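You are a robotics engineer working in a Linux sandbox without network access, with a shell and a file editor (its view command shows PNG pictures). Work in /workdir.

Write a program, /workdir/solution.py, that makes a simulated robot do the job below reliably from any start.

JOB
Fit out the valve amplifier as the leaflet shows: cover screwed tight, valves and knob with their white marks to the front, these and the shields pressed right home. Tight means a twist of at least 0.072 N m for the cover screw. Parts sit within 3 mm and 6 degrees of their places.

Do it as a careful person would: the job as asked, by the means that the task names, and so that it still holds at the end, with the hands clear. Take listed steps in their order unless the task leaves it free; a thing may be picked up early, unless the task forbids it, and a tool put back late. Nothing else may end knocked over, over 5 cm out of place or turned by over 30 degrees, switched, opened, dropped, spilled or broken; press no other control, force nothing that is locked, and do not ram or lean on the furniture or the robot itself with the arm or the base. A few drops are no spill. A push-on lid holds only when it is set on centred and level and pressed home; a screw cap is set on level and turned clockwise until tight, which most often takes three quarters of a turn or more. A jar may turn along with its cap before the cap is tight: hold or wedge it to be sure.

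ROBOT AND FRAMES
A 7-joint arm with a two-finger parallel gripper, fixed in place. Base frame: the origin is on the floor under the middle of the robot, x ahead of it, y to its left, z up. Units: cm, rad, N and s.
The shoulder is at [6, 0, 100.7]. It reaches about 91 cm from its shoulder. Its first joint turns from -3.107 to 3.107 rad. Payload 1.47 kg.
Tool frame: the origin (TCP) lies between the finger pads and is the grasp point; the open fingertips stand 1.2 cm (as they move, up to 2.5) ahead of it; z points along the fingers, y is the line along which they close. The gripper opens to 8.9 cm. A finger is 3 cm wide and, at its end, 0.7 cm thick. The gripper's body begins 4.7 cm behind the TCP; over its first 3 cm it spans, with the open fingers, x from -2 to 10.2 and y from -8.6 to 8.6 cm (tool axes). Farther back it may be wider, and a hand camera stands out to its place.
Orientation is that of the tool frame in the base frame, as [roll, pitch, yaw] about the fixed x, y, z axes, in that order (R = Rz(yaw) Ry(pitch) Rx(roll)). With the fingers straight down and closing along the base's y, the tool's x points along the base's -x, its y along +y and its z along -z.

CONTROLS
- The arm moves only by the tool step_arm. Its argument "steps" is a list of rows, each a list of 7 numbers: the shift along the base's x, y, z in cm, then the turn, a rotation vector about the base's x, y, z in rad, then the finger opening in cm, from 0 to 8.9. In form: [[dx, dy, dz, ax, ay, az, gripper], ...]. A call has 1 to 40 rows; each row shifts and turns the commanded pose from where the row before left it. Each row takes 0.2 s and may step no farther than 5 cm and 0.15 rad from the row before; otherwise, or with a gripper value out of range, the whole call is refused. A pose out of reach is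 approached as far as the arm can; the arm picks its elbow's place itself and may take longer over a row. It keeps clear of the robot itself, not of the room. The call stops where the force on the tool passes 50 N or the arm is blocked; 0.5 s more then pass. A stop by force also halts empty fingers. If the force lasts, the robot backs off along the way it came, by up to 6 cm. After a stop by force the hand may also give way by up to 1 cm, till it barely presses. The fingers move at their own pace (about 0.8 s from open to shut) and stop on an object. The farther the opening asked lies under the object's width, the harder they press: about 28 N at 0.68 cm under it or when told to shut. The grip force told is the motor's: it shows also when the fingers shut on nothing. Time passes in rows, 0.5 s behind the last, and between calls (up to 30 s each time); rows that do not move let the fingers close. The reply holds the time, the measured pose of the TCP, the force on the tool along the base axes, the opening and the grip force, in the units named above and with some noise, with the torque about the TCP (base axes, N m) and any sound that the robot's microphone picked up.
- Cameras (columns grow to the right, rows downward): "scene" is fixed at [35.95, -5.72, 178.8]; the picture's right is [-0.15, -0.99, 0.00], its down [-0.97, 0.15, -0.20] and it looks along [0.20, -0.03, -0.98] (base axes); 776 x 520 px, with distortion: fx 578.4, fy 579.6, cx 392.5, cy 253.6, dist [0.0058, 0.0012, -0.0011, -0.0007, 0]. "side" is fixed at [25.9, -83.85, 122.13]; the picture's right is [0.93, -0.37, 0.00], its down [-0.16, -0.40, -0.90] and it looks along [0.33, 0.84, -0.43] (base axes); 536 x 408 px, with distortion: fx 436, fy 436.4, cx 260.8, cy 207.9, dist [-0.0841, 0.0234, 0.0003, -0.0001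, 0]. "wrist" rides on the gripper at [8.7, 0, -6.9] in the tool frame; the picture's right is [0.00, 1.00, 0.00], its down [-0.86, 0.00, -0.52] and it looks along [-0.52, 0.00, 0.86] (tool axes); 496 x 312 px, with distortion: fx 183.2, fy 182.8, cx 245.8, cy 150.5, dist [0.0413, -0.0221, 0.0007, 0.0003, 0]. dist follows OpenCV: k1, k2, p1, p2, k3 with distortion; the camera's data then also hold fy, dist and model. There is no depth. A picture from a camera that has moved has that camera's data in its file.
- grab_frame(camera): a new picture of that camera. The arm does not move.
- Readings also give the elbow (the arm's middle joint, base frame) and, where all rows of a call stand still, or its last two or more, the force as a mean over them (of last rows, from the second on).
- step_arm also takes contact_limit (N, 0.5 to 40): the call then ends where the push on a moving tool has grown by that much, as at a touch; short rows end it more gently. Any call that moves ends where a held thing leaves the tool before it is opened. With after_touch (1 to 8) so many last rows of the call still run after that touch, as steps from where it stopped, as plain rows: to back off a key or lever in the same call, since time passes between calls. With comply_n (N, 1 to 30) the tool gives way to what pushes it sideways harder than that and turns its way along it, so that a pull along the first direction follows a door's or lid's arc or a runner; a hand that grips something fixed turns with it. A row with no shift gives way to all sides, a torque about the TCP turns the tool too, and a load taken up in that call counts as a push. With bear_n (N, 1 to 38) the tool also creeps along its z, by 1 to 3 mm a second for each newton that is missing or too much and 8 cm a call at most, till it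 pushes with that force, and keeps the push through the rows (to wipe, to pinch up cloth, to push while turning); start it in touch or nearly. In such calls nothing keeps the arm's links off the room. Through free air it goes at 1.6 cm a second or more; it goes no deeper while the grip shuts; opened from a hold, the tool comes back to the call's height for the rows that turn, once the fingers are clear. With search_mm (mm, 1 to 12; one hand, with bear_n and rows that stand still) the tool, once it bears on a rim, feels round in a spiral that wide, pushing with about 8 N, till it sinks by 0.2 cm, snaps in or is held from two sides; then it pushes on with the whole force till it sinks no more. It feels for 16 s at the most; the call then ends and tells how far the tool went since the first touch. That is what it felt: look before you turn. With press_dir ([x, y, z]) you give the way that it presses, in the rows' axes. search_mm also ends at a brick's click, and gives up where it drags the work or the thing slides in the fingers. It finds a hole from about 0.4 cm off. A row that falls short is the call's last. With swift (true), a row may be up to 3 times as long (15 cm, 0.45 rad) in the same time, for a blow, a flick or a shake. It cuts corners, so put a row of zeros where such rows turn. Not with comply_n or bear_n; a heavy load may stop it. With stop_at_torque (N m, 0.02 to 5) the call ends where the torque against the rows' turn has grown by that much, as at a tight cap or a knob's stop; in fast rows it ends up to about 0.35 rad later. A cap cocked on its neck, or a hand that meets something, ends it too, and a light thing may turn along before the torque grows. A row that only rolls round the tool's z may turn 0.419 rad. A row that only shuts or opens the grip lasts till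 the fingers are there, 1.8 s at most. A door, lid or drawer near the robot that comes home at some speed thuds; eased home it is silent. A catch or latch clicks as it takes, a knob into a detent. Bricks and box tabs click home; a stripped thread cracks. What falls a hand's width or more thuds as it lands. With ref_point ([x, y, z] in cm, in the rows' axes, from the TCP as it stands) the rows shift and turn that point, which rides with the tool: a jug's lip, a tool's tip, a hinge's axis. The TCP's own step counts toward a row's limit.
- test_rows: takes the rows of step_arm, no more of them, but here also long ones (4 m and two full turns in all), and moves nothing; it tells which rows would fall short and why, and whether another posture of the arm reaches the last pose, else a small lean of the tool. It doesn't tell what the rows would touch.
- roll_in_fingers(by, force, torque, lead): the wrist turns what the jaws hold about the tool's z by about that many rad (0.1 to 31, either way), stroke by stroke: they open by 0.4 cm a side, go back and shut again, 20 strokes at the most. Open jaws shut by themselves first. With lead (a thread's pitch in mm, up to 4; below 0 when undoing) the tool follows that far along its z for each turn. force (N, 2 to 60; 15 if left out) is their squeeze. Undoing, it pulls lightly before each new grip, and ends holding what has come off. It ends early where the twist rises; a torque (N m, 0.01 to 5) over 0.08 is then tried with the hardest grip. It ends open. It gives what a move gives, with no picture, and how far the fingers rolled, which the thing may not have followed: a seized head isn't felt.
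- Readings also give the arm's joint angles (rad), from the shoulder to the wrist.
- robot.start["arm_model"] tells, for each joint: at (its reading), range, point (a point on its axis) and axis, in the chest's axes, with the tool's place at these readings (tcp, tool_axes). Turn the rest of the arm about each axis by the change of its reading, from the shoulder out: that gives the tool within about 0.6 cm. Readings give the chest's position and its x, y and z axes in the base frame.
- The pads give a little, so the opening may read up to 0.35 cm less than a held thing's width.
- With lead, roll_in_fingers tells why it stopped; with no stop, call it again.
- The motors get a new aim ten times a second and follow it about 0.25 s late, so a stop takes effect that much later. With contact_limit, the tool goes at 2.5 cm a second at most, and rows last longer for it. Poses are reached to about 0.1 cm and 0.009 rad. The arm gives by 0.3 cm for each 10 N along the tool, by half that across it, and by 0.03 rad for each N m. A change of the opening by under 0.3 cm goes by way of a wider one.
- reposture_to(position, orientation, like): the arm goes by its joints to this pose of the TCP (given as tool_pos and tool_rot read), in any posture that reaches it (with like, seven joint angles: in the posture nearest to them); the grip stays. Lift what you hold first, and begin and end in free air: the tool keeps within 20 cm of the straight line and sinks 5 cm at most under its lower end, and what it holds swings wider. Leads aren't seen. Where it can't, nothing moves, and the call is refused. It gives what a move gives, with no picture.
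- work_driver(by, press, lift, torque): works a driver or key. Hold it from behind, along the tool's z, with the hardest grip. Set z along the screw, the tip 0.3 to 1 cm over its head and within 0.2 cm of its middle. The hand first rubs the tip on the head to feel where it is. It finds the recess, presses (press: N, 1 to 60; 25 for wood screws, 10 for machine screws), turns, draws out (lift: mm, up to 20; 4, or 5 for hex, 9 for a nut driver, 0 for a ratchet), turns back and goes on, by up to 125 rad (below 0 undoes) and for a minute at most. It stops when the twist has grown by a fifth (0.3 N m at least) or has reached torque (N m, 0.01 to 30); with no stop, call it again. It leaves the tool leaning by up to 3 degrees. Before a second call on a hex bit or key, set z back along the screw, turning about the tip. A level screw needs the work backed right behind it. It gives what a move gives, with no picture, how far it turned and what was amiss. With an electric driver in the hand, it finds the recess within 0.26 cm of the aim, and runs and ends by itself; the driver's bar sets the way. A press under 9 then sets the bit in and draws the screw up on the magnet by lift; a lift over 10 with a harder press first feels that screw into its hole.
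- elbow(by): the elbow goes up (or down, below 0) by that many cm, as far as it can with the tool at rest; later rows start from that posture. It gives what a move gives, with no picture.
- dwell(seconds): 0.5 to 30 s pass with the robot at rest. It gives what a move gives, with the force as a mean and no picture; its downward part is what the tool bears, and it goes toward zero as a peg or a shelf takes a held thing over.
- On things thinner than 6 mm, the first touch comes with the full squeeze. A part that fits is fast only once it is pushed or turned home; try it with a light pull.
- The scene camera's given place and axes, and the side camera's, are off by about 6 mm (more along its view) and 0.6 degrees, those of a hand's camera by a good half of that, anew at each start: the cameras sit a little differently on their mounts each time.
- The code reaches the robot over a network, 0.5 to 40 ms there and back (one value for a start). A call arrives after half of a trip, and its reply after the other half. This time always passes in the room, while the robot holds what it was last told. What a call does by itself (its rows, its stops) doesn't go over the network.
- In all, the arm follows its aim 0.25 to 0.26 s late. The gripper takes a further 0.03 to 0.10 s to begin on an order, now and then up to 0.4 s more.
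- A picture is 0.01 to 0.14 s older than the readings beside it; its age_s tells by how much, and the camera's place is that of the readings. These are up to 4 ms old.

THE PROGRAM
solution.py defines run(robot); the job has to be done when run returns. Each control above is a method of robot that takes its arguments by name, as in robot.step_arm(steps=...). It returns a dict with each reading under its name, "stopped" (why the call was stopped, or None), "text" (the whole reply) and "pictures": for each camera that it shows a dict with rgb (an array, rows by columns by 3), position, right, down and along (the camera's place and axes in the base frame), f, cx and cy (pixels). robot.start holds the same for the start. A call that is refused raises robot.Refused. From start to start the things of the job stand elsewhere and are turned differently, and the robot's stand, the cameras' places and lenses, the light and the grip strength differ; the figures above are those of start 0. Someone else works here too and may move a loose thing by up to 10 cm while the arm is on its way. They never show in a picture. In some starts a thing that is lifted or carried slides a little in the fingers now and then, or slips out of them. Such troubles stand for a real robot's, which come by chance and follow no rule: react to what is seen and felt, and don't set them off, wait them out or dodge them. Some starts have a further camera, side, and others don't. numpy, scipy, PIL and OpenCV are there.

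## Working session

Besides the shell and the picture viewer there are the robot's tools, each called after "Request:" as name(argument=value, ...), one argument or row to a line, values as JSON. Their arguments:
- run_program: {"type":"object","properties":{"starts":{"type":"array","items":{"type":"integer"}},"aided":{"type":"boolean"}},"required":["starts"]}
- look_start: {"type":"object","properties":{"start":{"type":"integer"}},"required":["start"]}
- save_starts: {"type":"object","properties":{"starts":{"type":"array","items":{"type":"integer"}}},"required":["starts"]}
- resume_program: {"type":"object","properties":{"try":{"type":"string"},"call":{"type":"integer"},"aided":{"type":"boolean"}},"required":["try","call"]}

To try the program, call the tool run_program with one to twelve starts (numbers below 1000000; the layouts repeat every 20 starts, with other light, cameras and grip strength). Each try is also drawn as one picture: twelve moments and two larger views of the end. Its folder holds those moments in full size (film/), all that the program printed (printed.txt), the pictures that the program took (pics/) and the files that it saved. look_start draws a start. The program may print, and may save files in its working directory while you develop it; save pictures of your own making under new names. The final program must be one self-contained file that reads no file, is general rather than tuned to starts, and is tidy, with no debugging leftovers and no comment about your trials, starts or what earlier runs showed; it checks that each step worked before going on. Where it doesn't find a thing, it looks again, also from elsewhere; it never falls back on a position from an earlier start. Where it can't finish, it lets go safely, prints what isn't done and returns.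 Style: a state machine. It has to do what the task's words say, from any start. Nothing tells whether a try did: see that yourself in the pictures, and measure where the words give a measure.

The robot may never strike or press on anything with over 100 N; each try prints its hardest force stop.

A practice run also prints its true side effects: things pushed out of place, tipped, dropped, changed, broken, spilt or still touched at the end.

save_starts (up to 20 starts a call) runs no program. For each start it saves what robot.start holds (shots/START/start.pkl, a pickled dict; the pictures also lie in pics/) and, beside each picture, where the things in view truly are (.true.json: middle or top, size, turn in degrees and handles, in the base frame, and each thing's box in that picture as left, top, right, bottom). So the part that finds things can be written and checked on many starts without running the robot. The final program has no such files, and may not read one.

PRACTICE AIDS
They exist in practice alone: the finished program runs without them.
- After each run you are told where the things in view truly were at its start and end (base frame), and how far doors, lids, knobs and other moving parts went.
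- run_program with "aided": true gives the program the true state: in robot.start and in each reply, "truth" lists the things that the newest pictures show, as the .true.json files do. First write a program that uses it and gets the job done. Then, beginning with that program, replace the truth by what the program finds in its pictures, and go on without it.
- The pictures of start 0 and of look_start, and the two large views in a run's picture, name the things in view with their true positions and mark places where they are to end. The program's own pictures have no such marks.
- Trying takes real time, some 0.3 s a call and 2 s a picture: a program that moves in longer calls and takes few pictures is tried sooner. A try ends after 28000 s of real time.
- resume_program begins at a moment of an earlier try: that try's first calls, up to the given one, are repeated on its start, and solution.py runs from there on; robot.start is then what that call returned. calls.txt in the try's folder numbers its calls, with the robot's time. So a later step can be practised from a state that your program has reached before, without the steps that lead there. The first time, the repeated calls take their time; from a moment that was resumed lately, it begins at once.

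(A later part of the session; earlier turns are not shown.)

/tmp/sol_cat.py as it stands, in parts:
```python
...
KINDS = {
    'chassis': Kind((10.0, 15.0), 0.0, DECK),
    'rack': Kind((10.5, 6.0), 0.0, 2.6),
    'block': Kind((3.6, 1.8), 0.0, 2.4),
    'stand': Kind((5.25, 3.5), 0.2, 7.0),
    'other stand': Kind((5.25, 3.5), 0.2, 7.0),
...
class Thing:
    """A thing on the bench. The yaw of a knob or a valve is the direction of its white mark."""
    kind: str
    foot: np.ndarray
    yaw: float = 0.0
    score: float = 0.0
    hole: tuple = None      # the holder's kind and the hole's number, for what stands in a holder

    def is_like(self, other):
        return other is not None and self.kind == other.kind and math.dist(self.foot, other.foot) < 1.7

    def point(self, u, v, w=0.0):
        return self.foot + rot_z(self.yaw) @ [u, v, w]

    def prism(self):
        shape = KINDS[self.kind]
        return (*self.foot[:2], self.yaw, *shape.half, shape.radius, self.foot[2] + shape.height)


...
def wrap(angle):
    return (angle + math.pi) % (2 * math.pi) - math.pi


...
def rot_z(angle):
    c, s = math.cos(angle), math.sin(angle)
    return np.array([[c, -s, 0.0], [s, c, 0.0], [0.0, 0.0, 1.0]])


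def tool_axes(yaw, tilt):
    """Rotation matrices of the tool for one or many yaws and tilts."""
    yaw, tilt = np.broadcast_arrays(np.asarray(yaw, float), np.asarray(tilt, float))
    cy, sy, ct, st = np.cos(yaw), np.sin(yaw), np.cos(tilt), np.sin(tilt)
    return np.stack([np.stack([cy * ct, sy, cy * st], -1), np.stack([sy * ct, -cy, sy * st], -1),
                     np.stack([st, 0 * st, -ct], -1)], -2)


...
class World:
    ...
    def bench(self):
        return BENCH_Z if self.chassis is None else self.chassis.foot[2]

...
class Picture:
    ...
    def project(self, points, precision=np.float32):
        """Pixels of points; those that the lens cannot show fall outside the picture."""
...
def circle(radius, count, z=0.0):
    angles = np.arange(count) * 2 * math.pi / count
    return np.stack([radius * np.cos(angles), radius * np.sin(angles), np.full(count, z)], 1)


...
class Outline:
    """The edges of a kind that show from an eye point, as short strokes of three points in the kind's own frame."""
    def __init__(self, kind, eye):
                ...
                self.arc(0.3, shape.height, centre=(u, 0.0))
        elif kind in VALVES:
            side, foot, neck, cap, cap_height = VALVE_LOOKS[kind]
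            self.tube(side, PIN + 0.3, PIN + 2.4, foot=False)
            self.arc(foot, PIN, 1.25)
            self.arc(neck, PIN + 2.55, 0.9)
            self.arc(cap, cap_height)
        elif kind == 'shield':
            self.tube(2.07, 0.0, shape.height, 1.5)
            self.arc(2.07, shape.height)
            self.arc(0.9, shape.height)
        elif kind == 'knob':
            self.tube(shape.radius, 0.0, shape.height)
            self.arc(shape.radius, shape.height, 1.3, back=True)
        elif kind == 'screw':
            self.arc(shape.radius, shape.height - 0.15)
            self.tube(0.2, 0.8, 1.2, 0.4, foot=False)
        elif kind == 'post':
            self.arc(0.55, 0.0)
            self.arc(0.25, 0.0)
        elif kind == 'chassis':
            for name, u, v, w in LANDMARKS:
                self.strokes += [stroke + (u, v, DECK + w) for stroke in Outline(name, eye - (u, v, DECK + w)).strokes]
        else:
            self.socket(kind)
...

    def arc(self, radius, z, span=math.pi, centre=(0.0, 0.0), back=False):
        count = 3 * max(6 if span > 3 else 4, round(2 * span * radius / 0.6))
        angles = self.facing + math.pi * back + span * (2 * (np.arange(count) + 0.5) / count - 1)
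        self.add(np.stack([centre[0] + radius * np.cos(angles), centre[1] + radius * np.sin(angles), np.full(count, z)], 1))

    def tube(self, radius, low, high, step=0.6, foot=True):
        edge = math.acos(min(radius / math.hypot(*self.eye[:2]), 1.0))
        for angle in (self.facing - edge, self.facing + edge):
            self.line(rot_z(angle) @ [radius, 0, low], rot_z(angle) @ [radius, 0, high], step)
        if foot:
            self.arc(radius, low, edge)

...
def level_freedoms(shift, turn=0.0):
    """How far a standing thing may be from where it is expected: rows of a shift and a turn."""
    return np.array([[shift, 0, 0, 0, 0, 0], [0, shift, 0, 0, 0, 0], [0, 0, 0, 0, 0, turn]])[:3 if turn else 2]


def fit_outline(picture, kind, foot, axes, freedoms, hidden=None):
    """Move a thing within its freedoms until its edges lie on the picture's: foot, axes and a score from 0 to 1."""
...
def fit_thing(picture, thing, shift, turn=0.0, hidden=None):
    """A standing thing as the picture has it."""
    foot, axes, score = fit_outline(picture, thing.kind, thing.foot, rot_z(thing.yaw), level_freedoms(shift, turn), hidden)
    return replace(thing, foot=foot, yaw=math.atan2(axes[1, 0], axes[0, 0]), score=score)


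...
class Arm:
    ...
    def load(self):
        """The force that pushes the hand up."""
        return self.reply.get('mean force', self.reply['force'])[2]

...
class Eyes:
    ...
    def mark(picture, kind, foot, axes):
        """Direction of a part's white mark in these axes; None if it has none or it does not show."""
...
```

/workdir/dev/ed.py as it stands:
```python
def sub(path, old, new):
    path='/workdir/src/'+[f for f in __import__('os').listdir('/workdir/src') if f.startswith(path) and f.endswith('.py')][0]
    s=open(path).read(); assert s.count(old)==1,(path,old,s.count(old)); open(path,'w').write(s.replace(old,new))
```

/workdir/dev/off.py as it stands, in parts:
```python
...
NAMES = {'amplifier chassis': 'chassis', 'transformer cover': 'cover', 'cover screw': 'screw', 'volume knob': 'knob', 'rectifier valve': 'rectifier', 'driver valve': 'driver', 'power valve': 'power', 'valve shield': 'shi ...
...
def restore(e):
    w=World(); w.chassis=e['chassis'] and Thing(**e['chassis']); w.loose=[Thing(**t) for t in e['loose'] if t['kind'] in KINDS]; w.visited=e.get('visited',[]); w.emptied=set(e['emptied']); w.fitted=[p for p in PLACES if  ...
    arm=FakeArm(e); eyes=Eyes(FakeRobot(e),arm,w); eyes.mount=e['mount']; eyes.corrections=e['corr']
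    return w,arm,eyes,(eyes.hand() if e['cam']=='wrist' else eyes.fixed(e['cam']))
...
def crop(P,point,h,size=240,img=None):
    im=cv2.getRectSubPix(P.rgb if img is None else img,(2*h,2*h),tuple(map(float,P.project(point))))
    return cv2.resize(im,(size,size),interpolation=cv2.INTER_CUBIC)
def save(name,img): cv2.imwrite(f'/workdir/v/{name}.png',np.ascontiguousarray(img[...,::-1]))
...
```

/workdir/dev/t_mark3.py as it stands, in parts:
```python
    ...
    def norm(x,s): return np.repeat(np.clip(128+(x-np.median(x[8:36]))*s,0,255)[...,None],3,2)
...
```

View /workdir/v/screw.png

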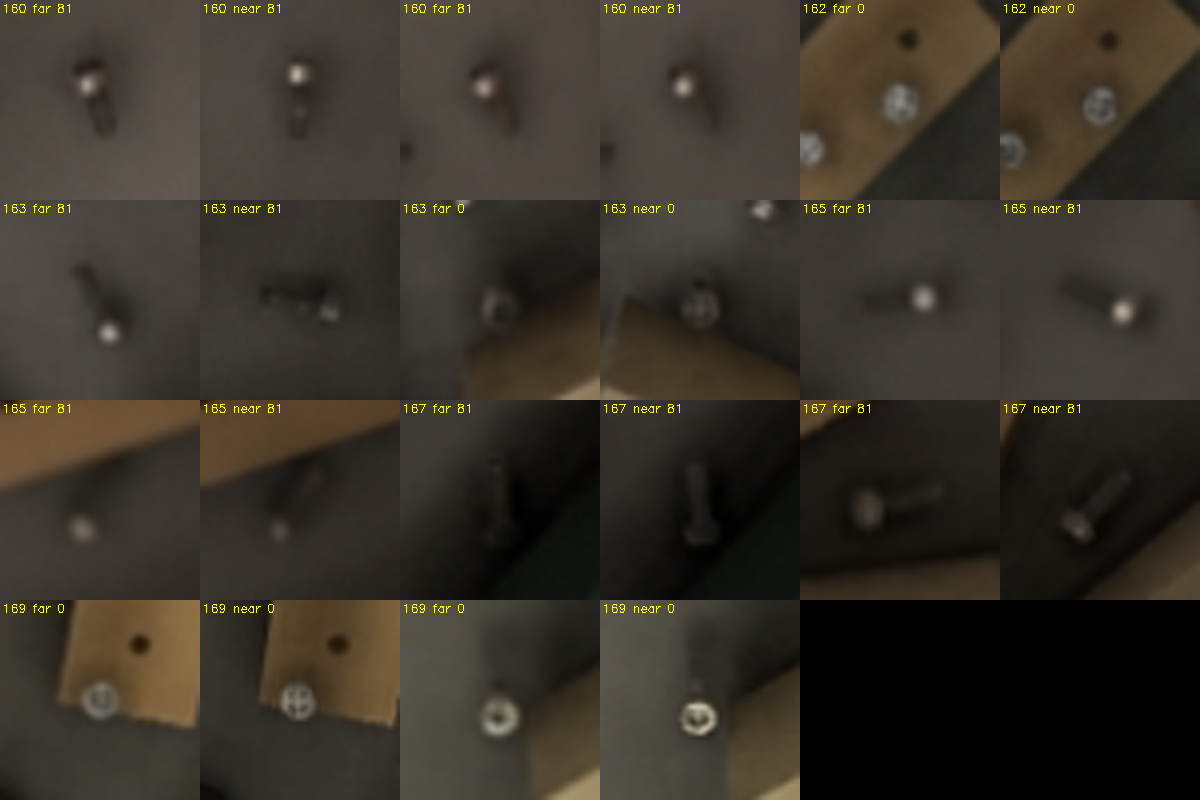

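View /workdir/v/a.png

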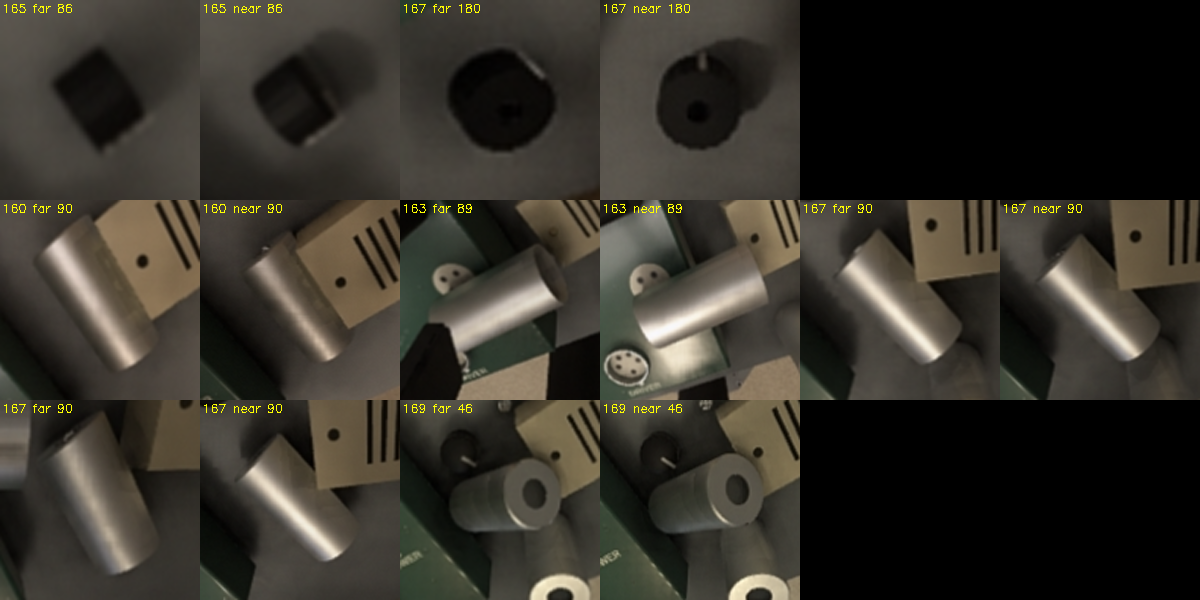

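```bash
cd /workdir && cat > /tmp/e.py <<'E'
exec(open('dev/ed.py').read())
sub('a', """    \"\"\"A thing on the bench. The yaw of a knob or a valve is the direction of its white mark.\"\"\"
""", """    \"\"\"A thing on the bench. The yaw of a knob or a valve is the direction of its white mark.

    A part that has fallen over is tipped by an angle, with its foot pointing toward its yaw.\"\"\"
""")
sub('a', """    hole: tuple = None      # the holder's kind and the hole's number, for what stands in a holder
""", """    hole: tuple = None      # the holder's kind and the hole's number, for what stands in a holder
    tipped: float = 0.0
""")
sub('a', """        return self.foot + rot_z(self.yaw) @ [u, v, w]

    def prism(self):
        shape = KINDS[self.kind]
        return (*self.foot[:2], self.yaw, *shape.half, shape.radius, self.foot[2] + shape.height)
""", """        return self.foot + self.axes() @ [u, v, w]

    def axes(self):
        return tool_axes(self.yaw, self.tipped) * [1, -1, -1]

    def prism(self):
        shape = KINDS[self.kind]
        if self.tipped:
            x, y, z = self.point(0.0, 0.0, shape.height / 2)
            return x, y, self.yaw, shape.height / 2, shape.radius, 0.0, z + shape.radius
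        return *self.foot[:2], self.yaw, *shape.half, shape.radius, self.foot[2] + shape.height
""")
sub('d', """    foot, axes, score = fit_outline(picture, thing.kind, thing.foot, rot_z(thing.yaw), level_freedoms(shift, turn), hidden)
    return replace(thing, foot=foot, yaw=math.atan2(axes[1, 0], axes[0, 0]), score=score)
""", """    foot, axes, score = fit_outline(picture, thing.kind, thing.foot, thing.axes(), level_freedoms(shift, turn), hidden)
    return replace(thing, foot=foot, yaw=math.atan2(-axes[0, 1], axes[1, 1]), score=score)
""")
sub('d', """            self.tube(2.07, 0.0, shape.height, 1.5)
            self.arc(2.07, shape.height)
            self.arc(0.9, shape.height)
""", """            self.tube(2.07, 0.0, shape.height, 1.5, foot=False)
            self.rim(2.07, 0.0, eye[2] < 0.0)
            self.rim(2.07, shape.height, eye[2] > shape.height)
            if eye[2] > shape.height:
                self.arc(0.9, shape.height)
""")
sub('d', """        elif kind == 'screw':
            self.arc(shape.radius, shape.height - 0.15)
""", """        elif kind == 'screw' and eye[2] < 1.2 * math.hypot(*eye[:2]) and eye[0] > 0.7 * abs(eye[2]):
            self.tube(0.2, 0.0, 1.5, 0.3, foot=False)
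            self.tube(shape.radius, 1.6, 1.9, 0.3, foot=False)
            self.arc(0.2, 0.0, 1.2, count=1)
            self.arc(shape.radius - 0.05, shape.height - 0.05, 1.2, count=3)
        elif kind == 'screw':
            self.arc(shape.radius, shape.height - 0.15)
""")
sub('d', """    def arc(self, radius, z, span=math.pi, centre=(0.0, 0.0), back=False):
        count = 3 * max(6 if span > 3 else 4, round(2 * span * radius / 0.6))
""", """    def rim(self, radius, z, whole):
        self.arc(radius, z, math.pi if whole else math.acos(min(radius / math.hypot(*self.eye[:2]), 1.0)))

    def arc(self, radius, z, span=math.pi, centre=(0.0, 0.0), back=False, count=None):
        count = 3 * (count or max(6 if span > 3 else 4, round(2 * span * radius / 0.6)))
""")
E
python3 /tmp/e.py; cat > dev/t11.py <<'E'
exec(open('dev/off.py').read())
S=pickle.load(open('dev/fallen.pkl','rb')); ims=[]
def draw(P,t,im,c,h,size,col):
    own=np.array(Outline(t.kind,(P.place-t.foot)@t.axes()).strokes).reshape(-1,3)
    for p in P.project(t.foot+own@t.axes().T): cv2.circle(im,tuple(np.round((p-P.project(c)+h)*size/2/h).astype(int)),1,col,-1)
for run,e in S:
    x=e['fallen']
    if NAMES[x['name']]!='screw' or x['tilt']<10: continue
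    w,arm,eyes,P=restore(e); c=np.array(x['centre']); fits=[]
    for yaw in np.radians(np.arange(0,360,30)):
        t=Thing('screw',np.r_[c[:2]+rot_z(yaw)[:2,0],w.bench+0.2],yaw,tipped=math.radians(81)); fits.append(fit_thing(P,t,0.45,0.3))
    fits.sort(key=lambda t:-t.score); t=fits[0]
    rev=max(f.score for f in fits if abs(wrap(f.yaw-t.yaw))>2)
    print(run,e['state'],round(np.linalg.norm(P.place-c)),'score',round(t.score,2),'rev',round(rev,2),'err',t.point(0,0,1)-c,'yaw',round(math.degrees(t.yaw)),x['yaw'])
    h=round(2.0*183/np.linalg.norm(P.place-c)); im=crop(P,c,h,200); im=np.clip(im*(70/np.median(im)),0,255).astype(np.uint8); draw(P,t,im,c,h,200,(0,255,0)); ims.append(im)
ims+= [ims[0]*0]*(-len(ims)%6); save('a',np.vstack([np.hstack(ims[i:i+6]) for i in range(0,len(ims),6)]))
E
python3 dev/t11.py
```

```text
040_start160 far 26 score 0.62 rev 0.59 err [-0.01 -0.03  0.02] yaw -165 126.0
040_start160 near 18 score 0.55 rev 0.53 err [-0.09  0.04  0.02] yaw 30 126.0
040_start160 far 26 score 0.58 rev 0.56 err [-0.03  0.18  0.02] yaw 32 126.0
040_start160 near 24 score 0.57 rev 0.57 err [-0.11  0.2   0.02] yaw -150 126.0
040_start163 far 25 score 0.64 rev 0.59 err [ 0.03 -0.06  0.03] yaw 4 60.0
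040_start163 near 19 score 0.56 rev 0.55 err [ 0.01 -0.23  0.03] yaw 19 60.0
040_start165 far 23 score 0.58 rev 0.57 err [-0.01 -0.    0.02] yaw 98 44.0
040_start165 near 18 score 0.56 rev 0.56 err [-0.02 -0.03  0.02] yaw 100 44.0
040_start165 far 25 score 0.6 rev 0.59 err [ 0.85 -0.25  0.02] yaw 72 176.0
040_start165 near 19 score 0.6 rev 0.57 err [ 0.56 -0.13  0.02] yaw -63 176.0
040_start167 far 27 score 0.71 rev 0.67 err [-0.33  0.47  0.1 ] yaw -115 153.0
040_start167 near 20 score 0.81 rev 0.71 err [0.04 0.02 0.1 ] yaw -125 153.0
040_start167 far 25 score 0.73 rev 0.65 err [0.02 0.29 0.1 ] yaw -98 161.0
040_start167 near 18 score 0.77 rev 0.69 err [-0.01  0.11  0.1 ] yaw -98 161.0
```

View /workdir/v/a.png

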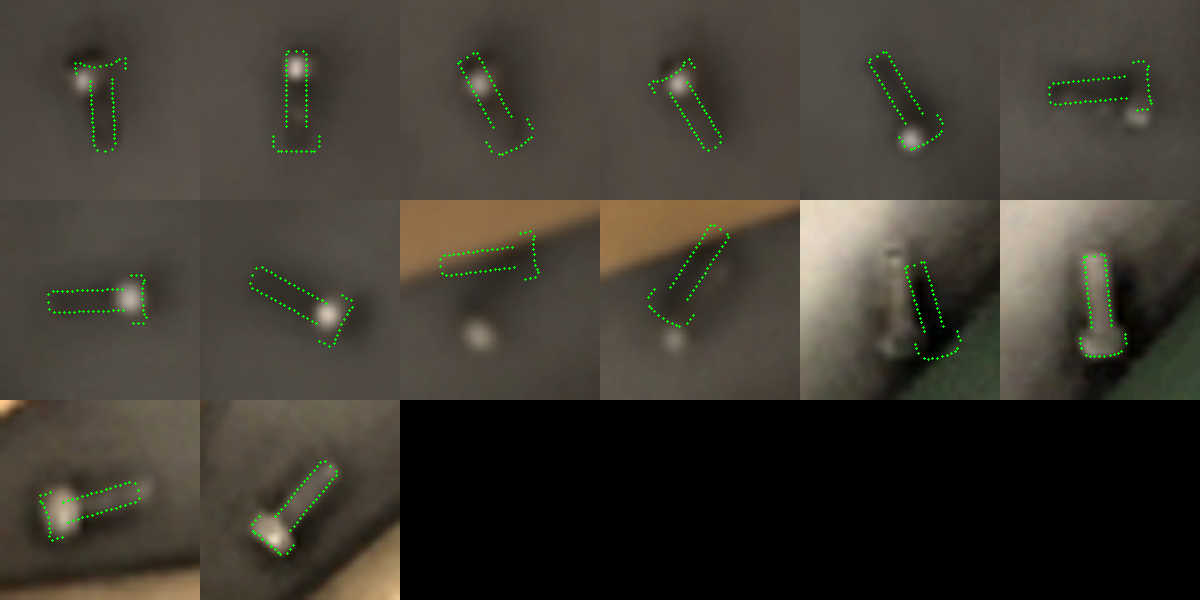

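```bash
cd /workdir && wc -l src/* && ls && cat dev/mk.sh && ls runs | tail -20
```

```text
   232 src/a_head.py
   386 src/b_plan.py
   237 src/c_see.py
   268 src/d_fit.py
   256 src/e_arm.py
   581 src/f_job.py
  1960 total
__pycache__
dev
pics
runs
shots
solution.py
src
src_033
src_035
src_036
src_039
start0
truth.py
v
#!/bin/bash
# mk.sh final | mk.sh "TIGHTEN=False; ..."
cd /workdir
if [ "$1" = final ]; then cat src/[a-z]_*.py > solution.py
else (cat src/[a-z]_*.py dev/tail.py; echo "$1") > solution.py; fi
python3 -m py_compile solution.py && wc -l solution.py
038_start6
038_start7
039_start140
039_start141
039_start142
039_start143
039_start144
039_start145
039_start146
039_start147
039_start148
039_start149
039_start150
039_start151
040_start160
040_start162
040_start163
040_start165
040_start167
040_start169
```

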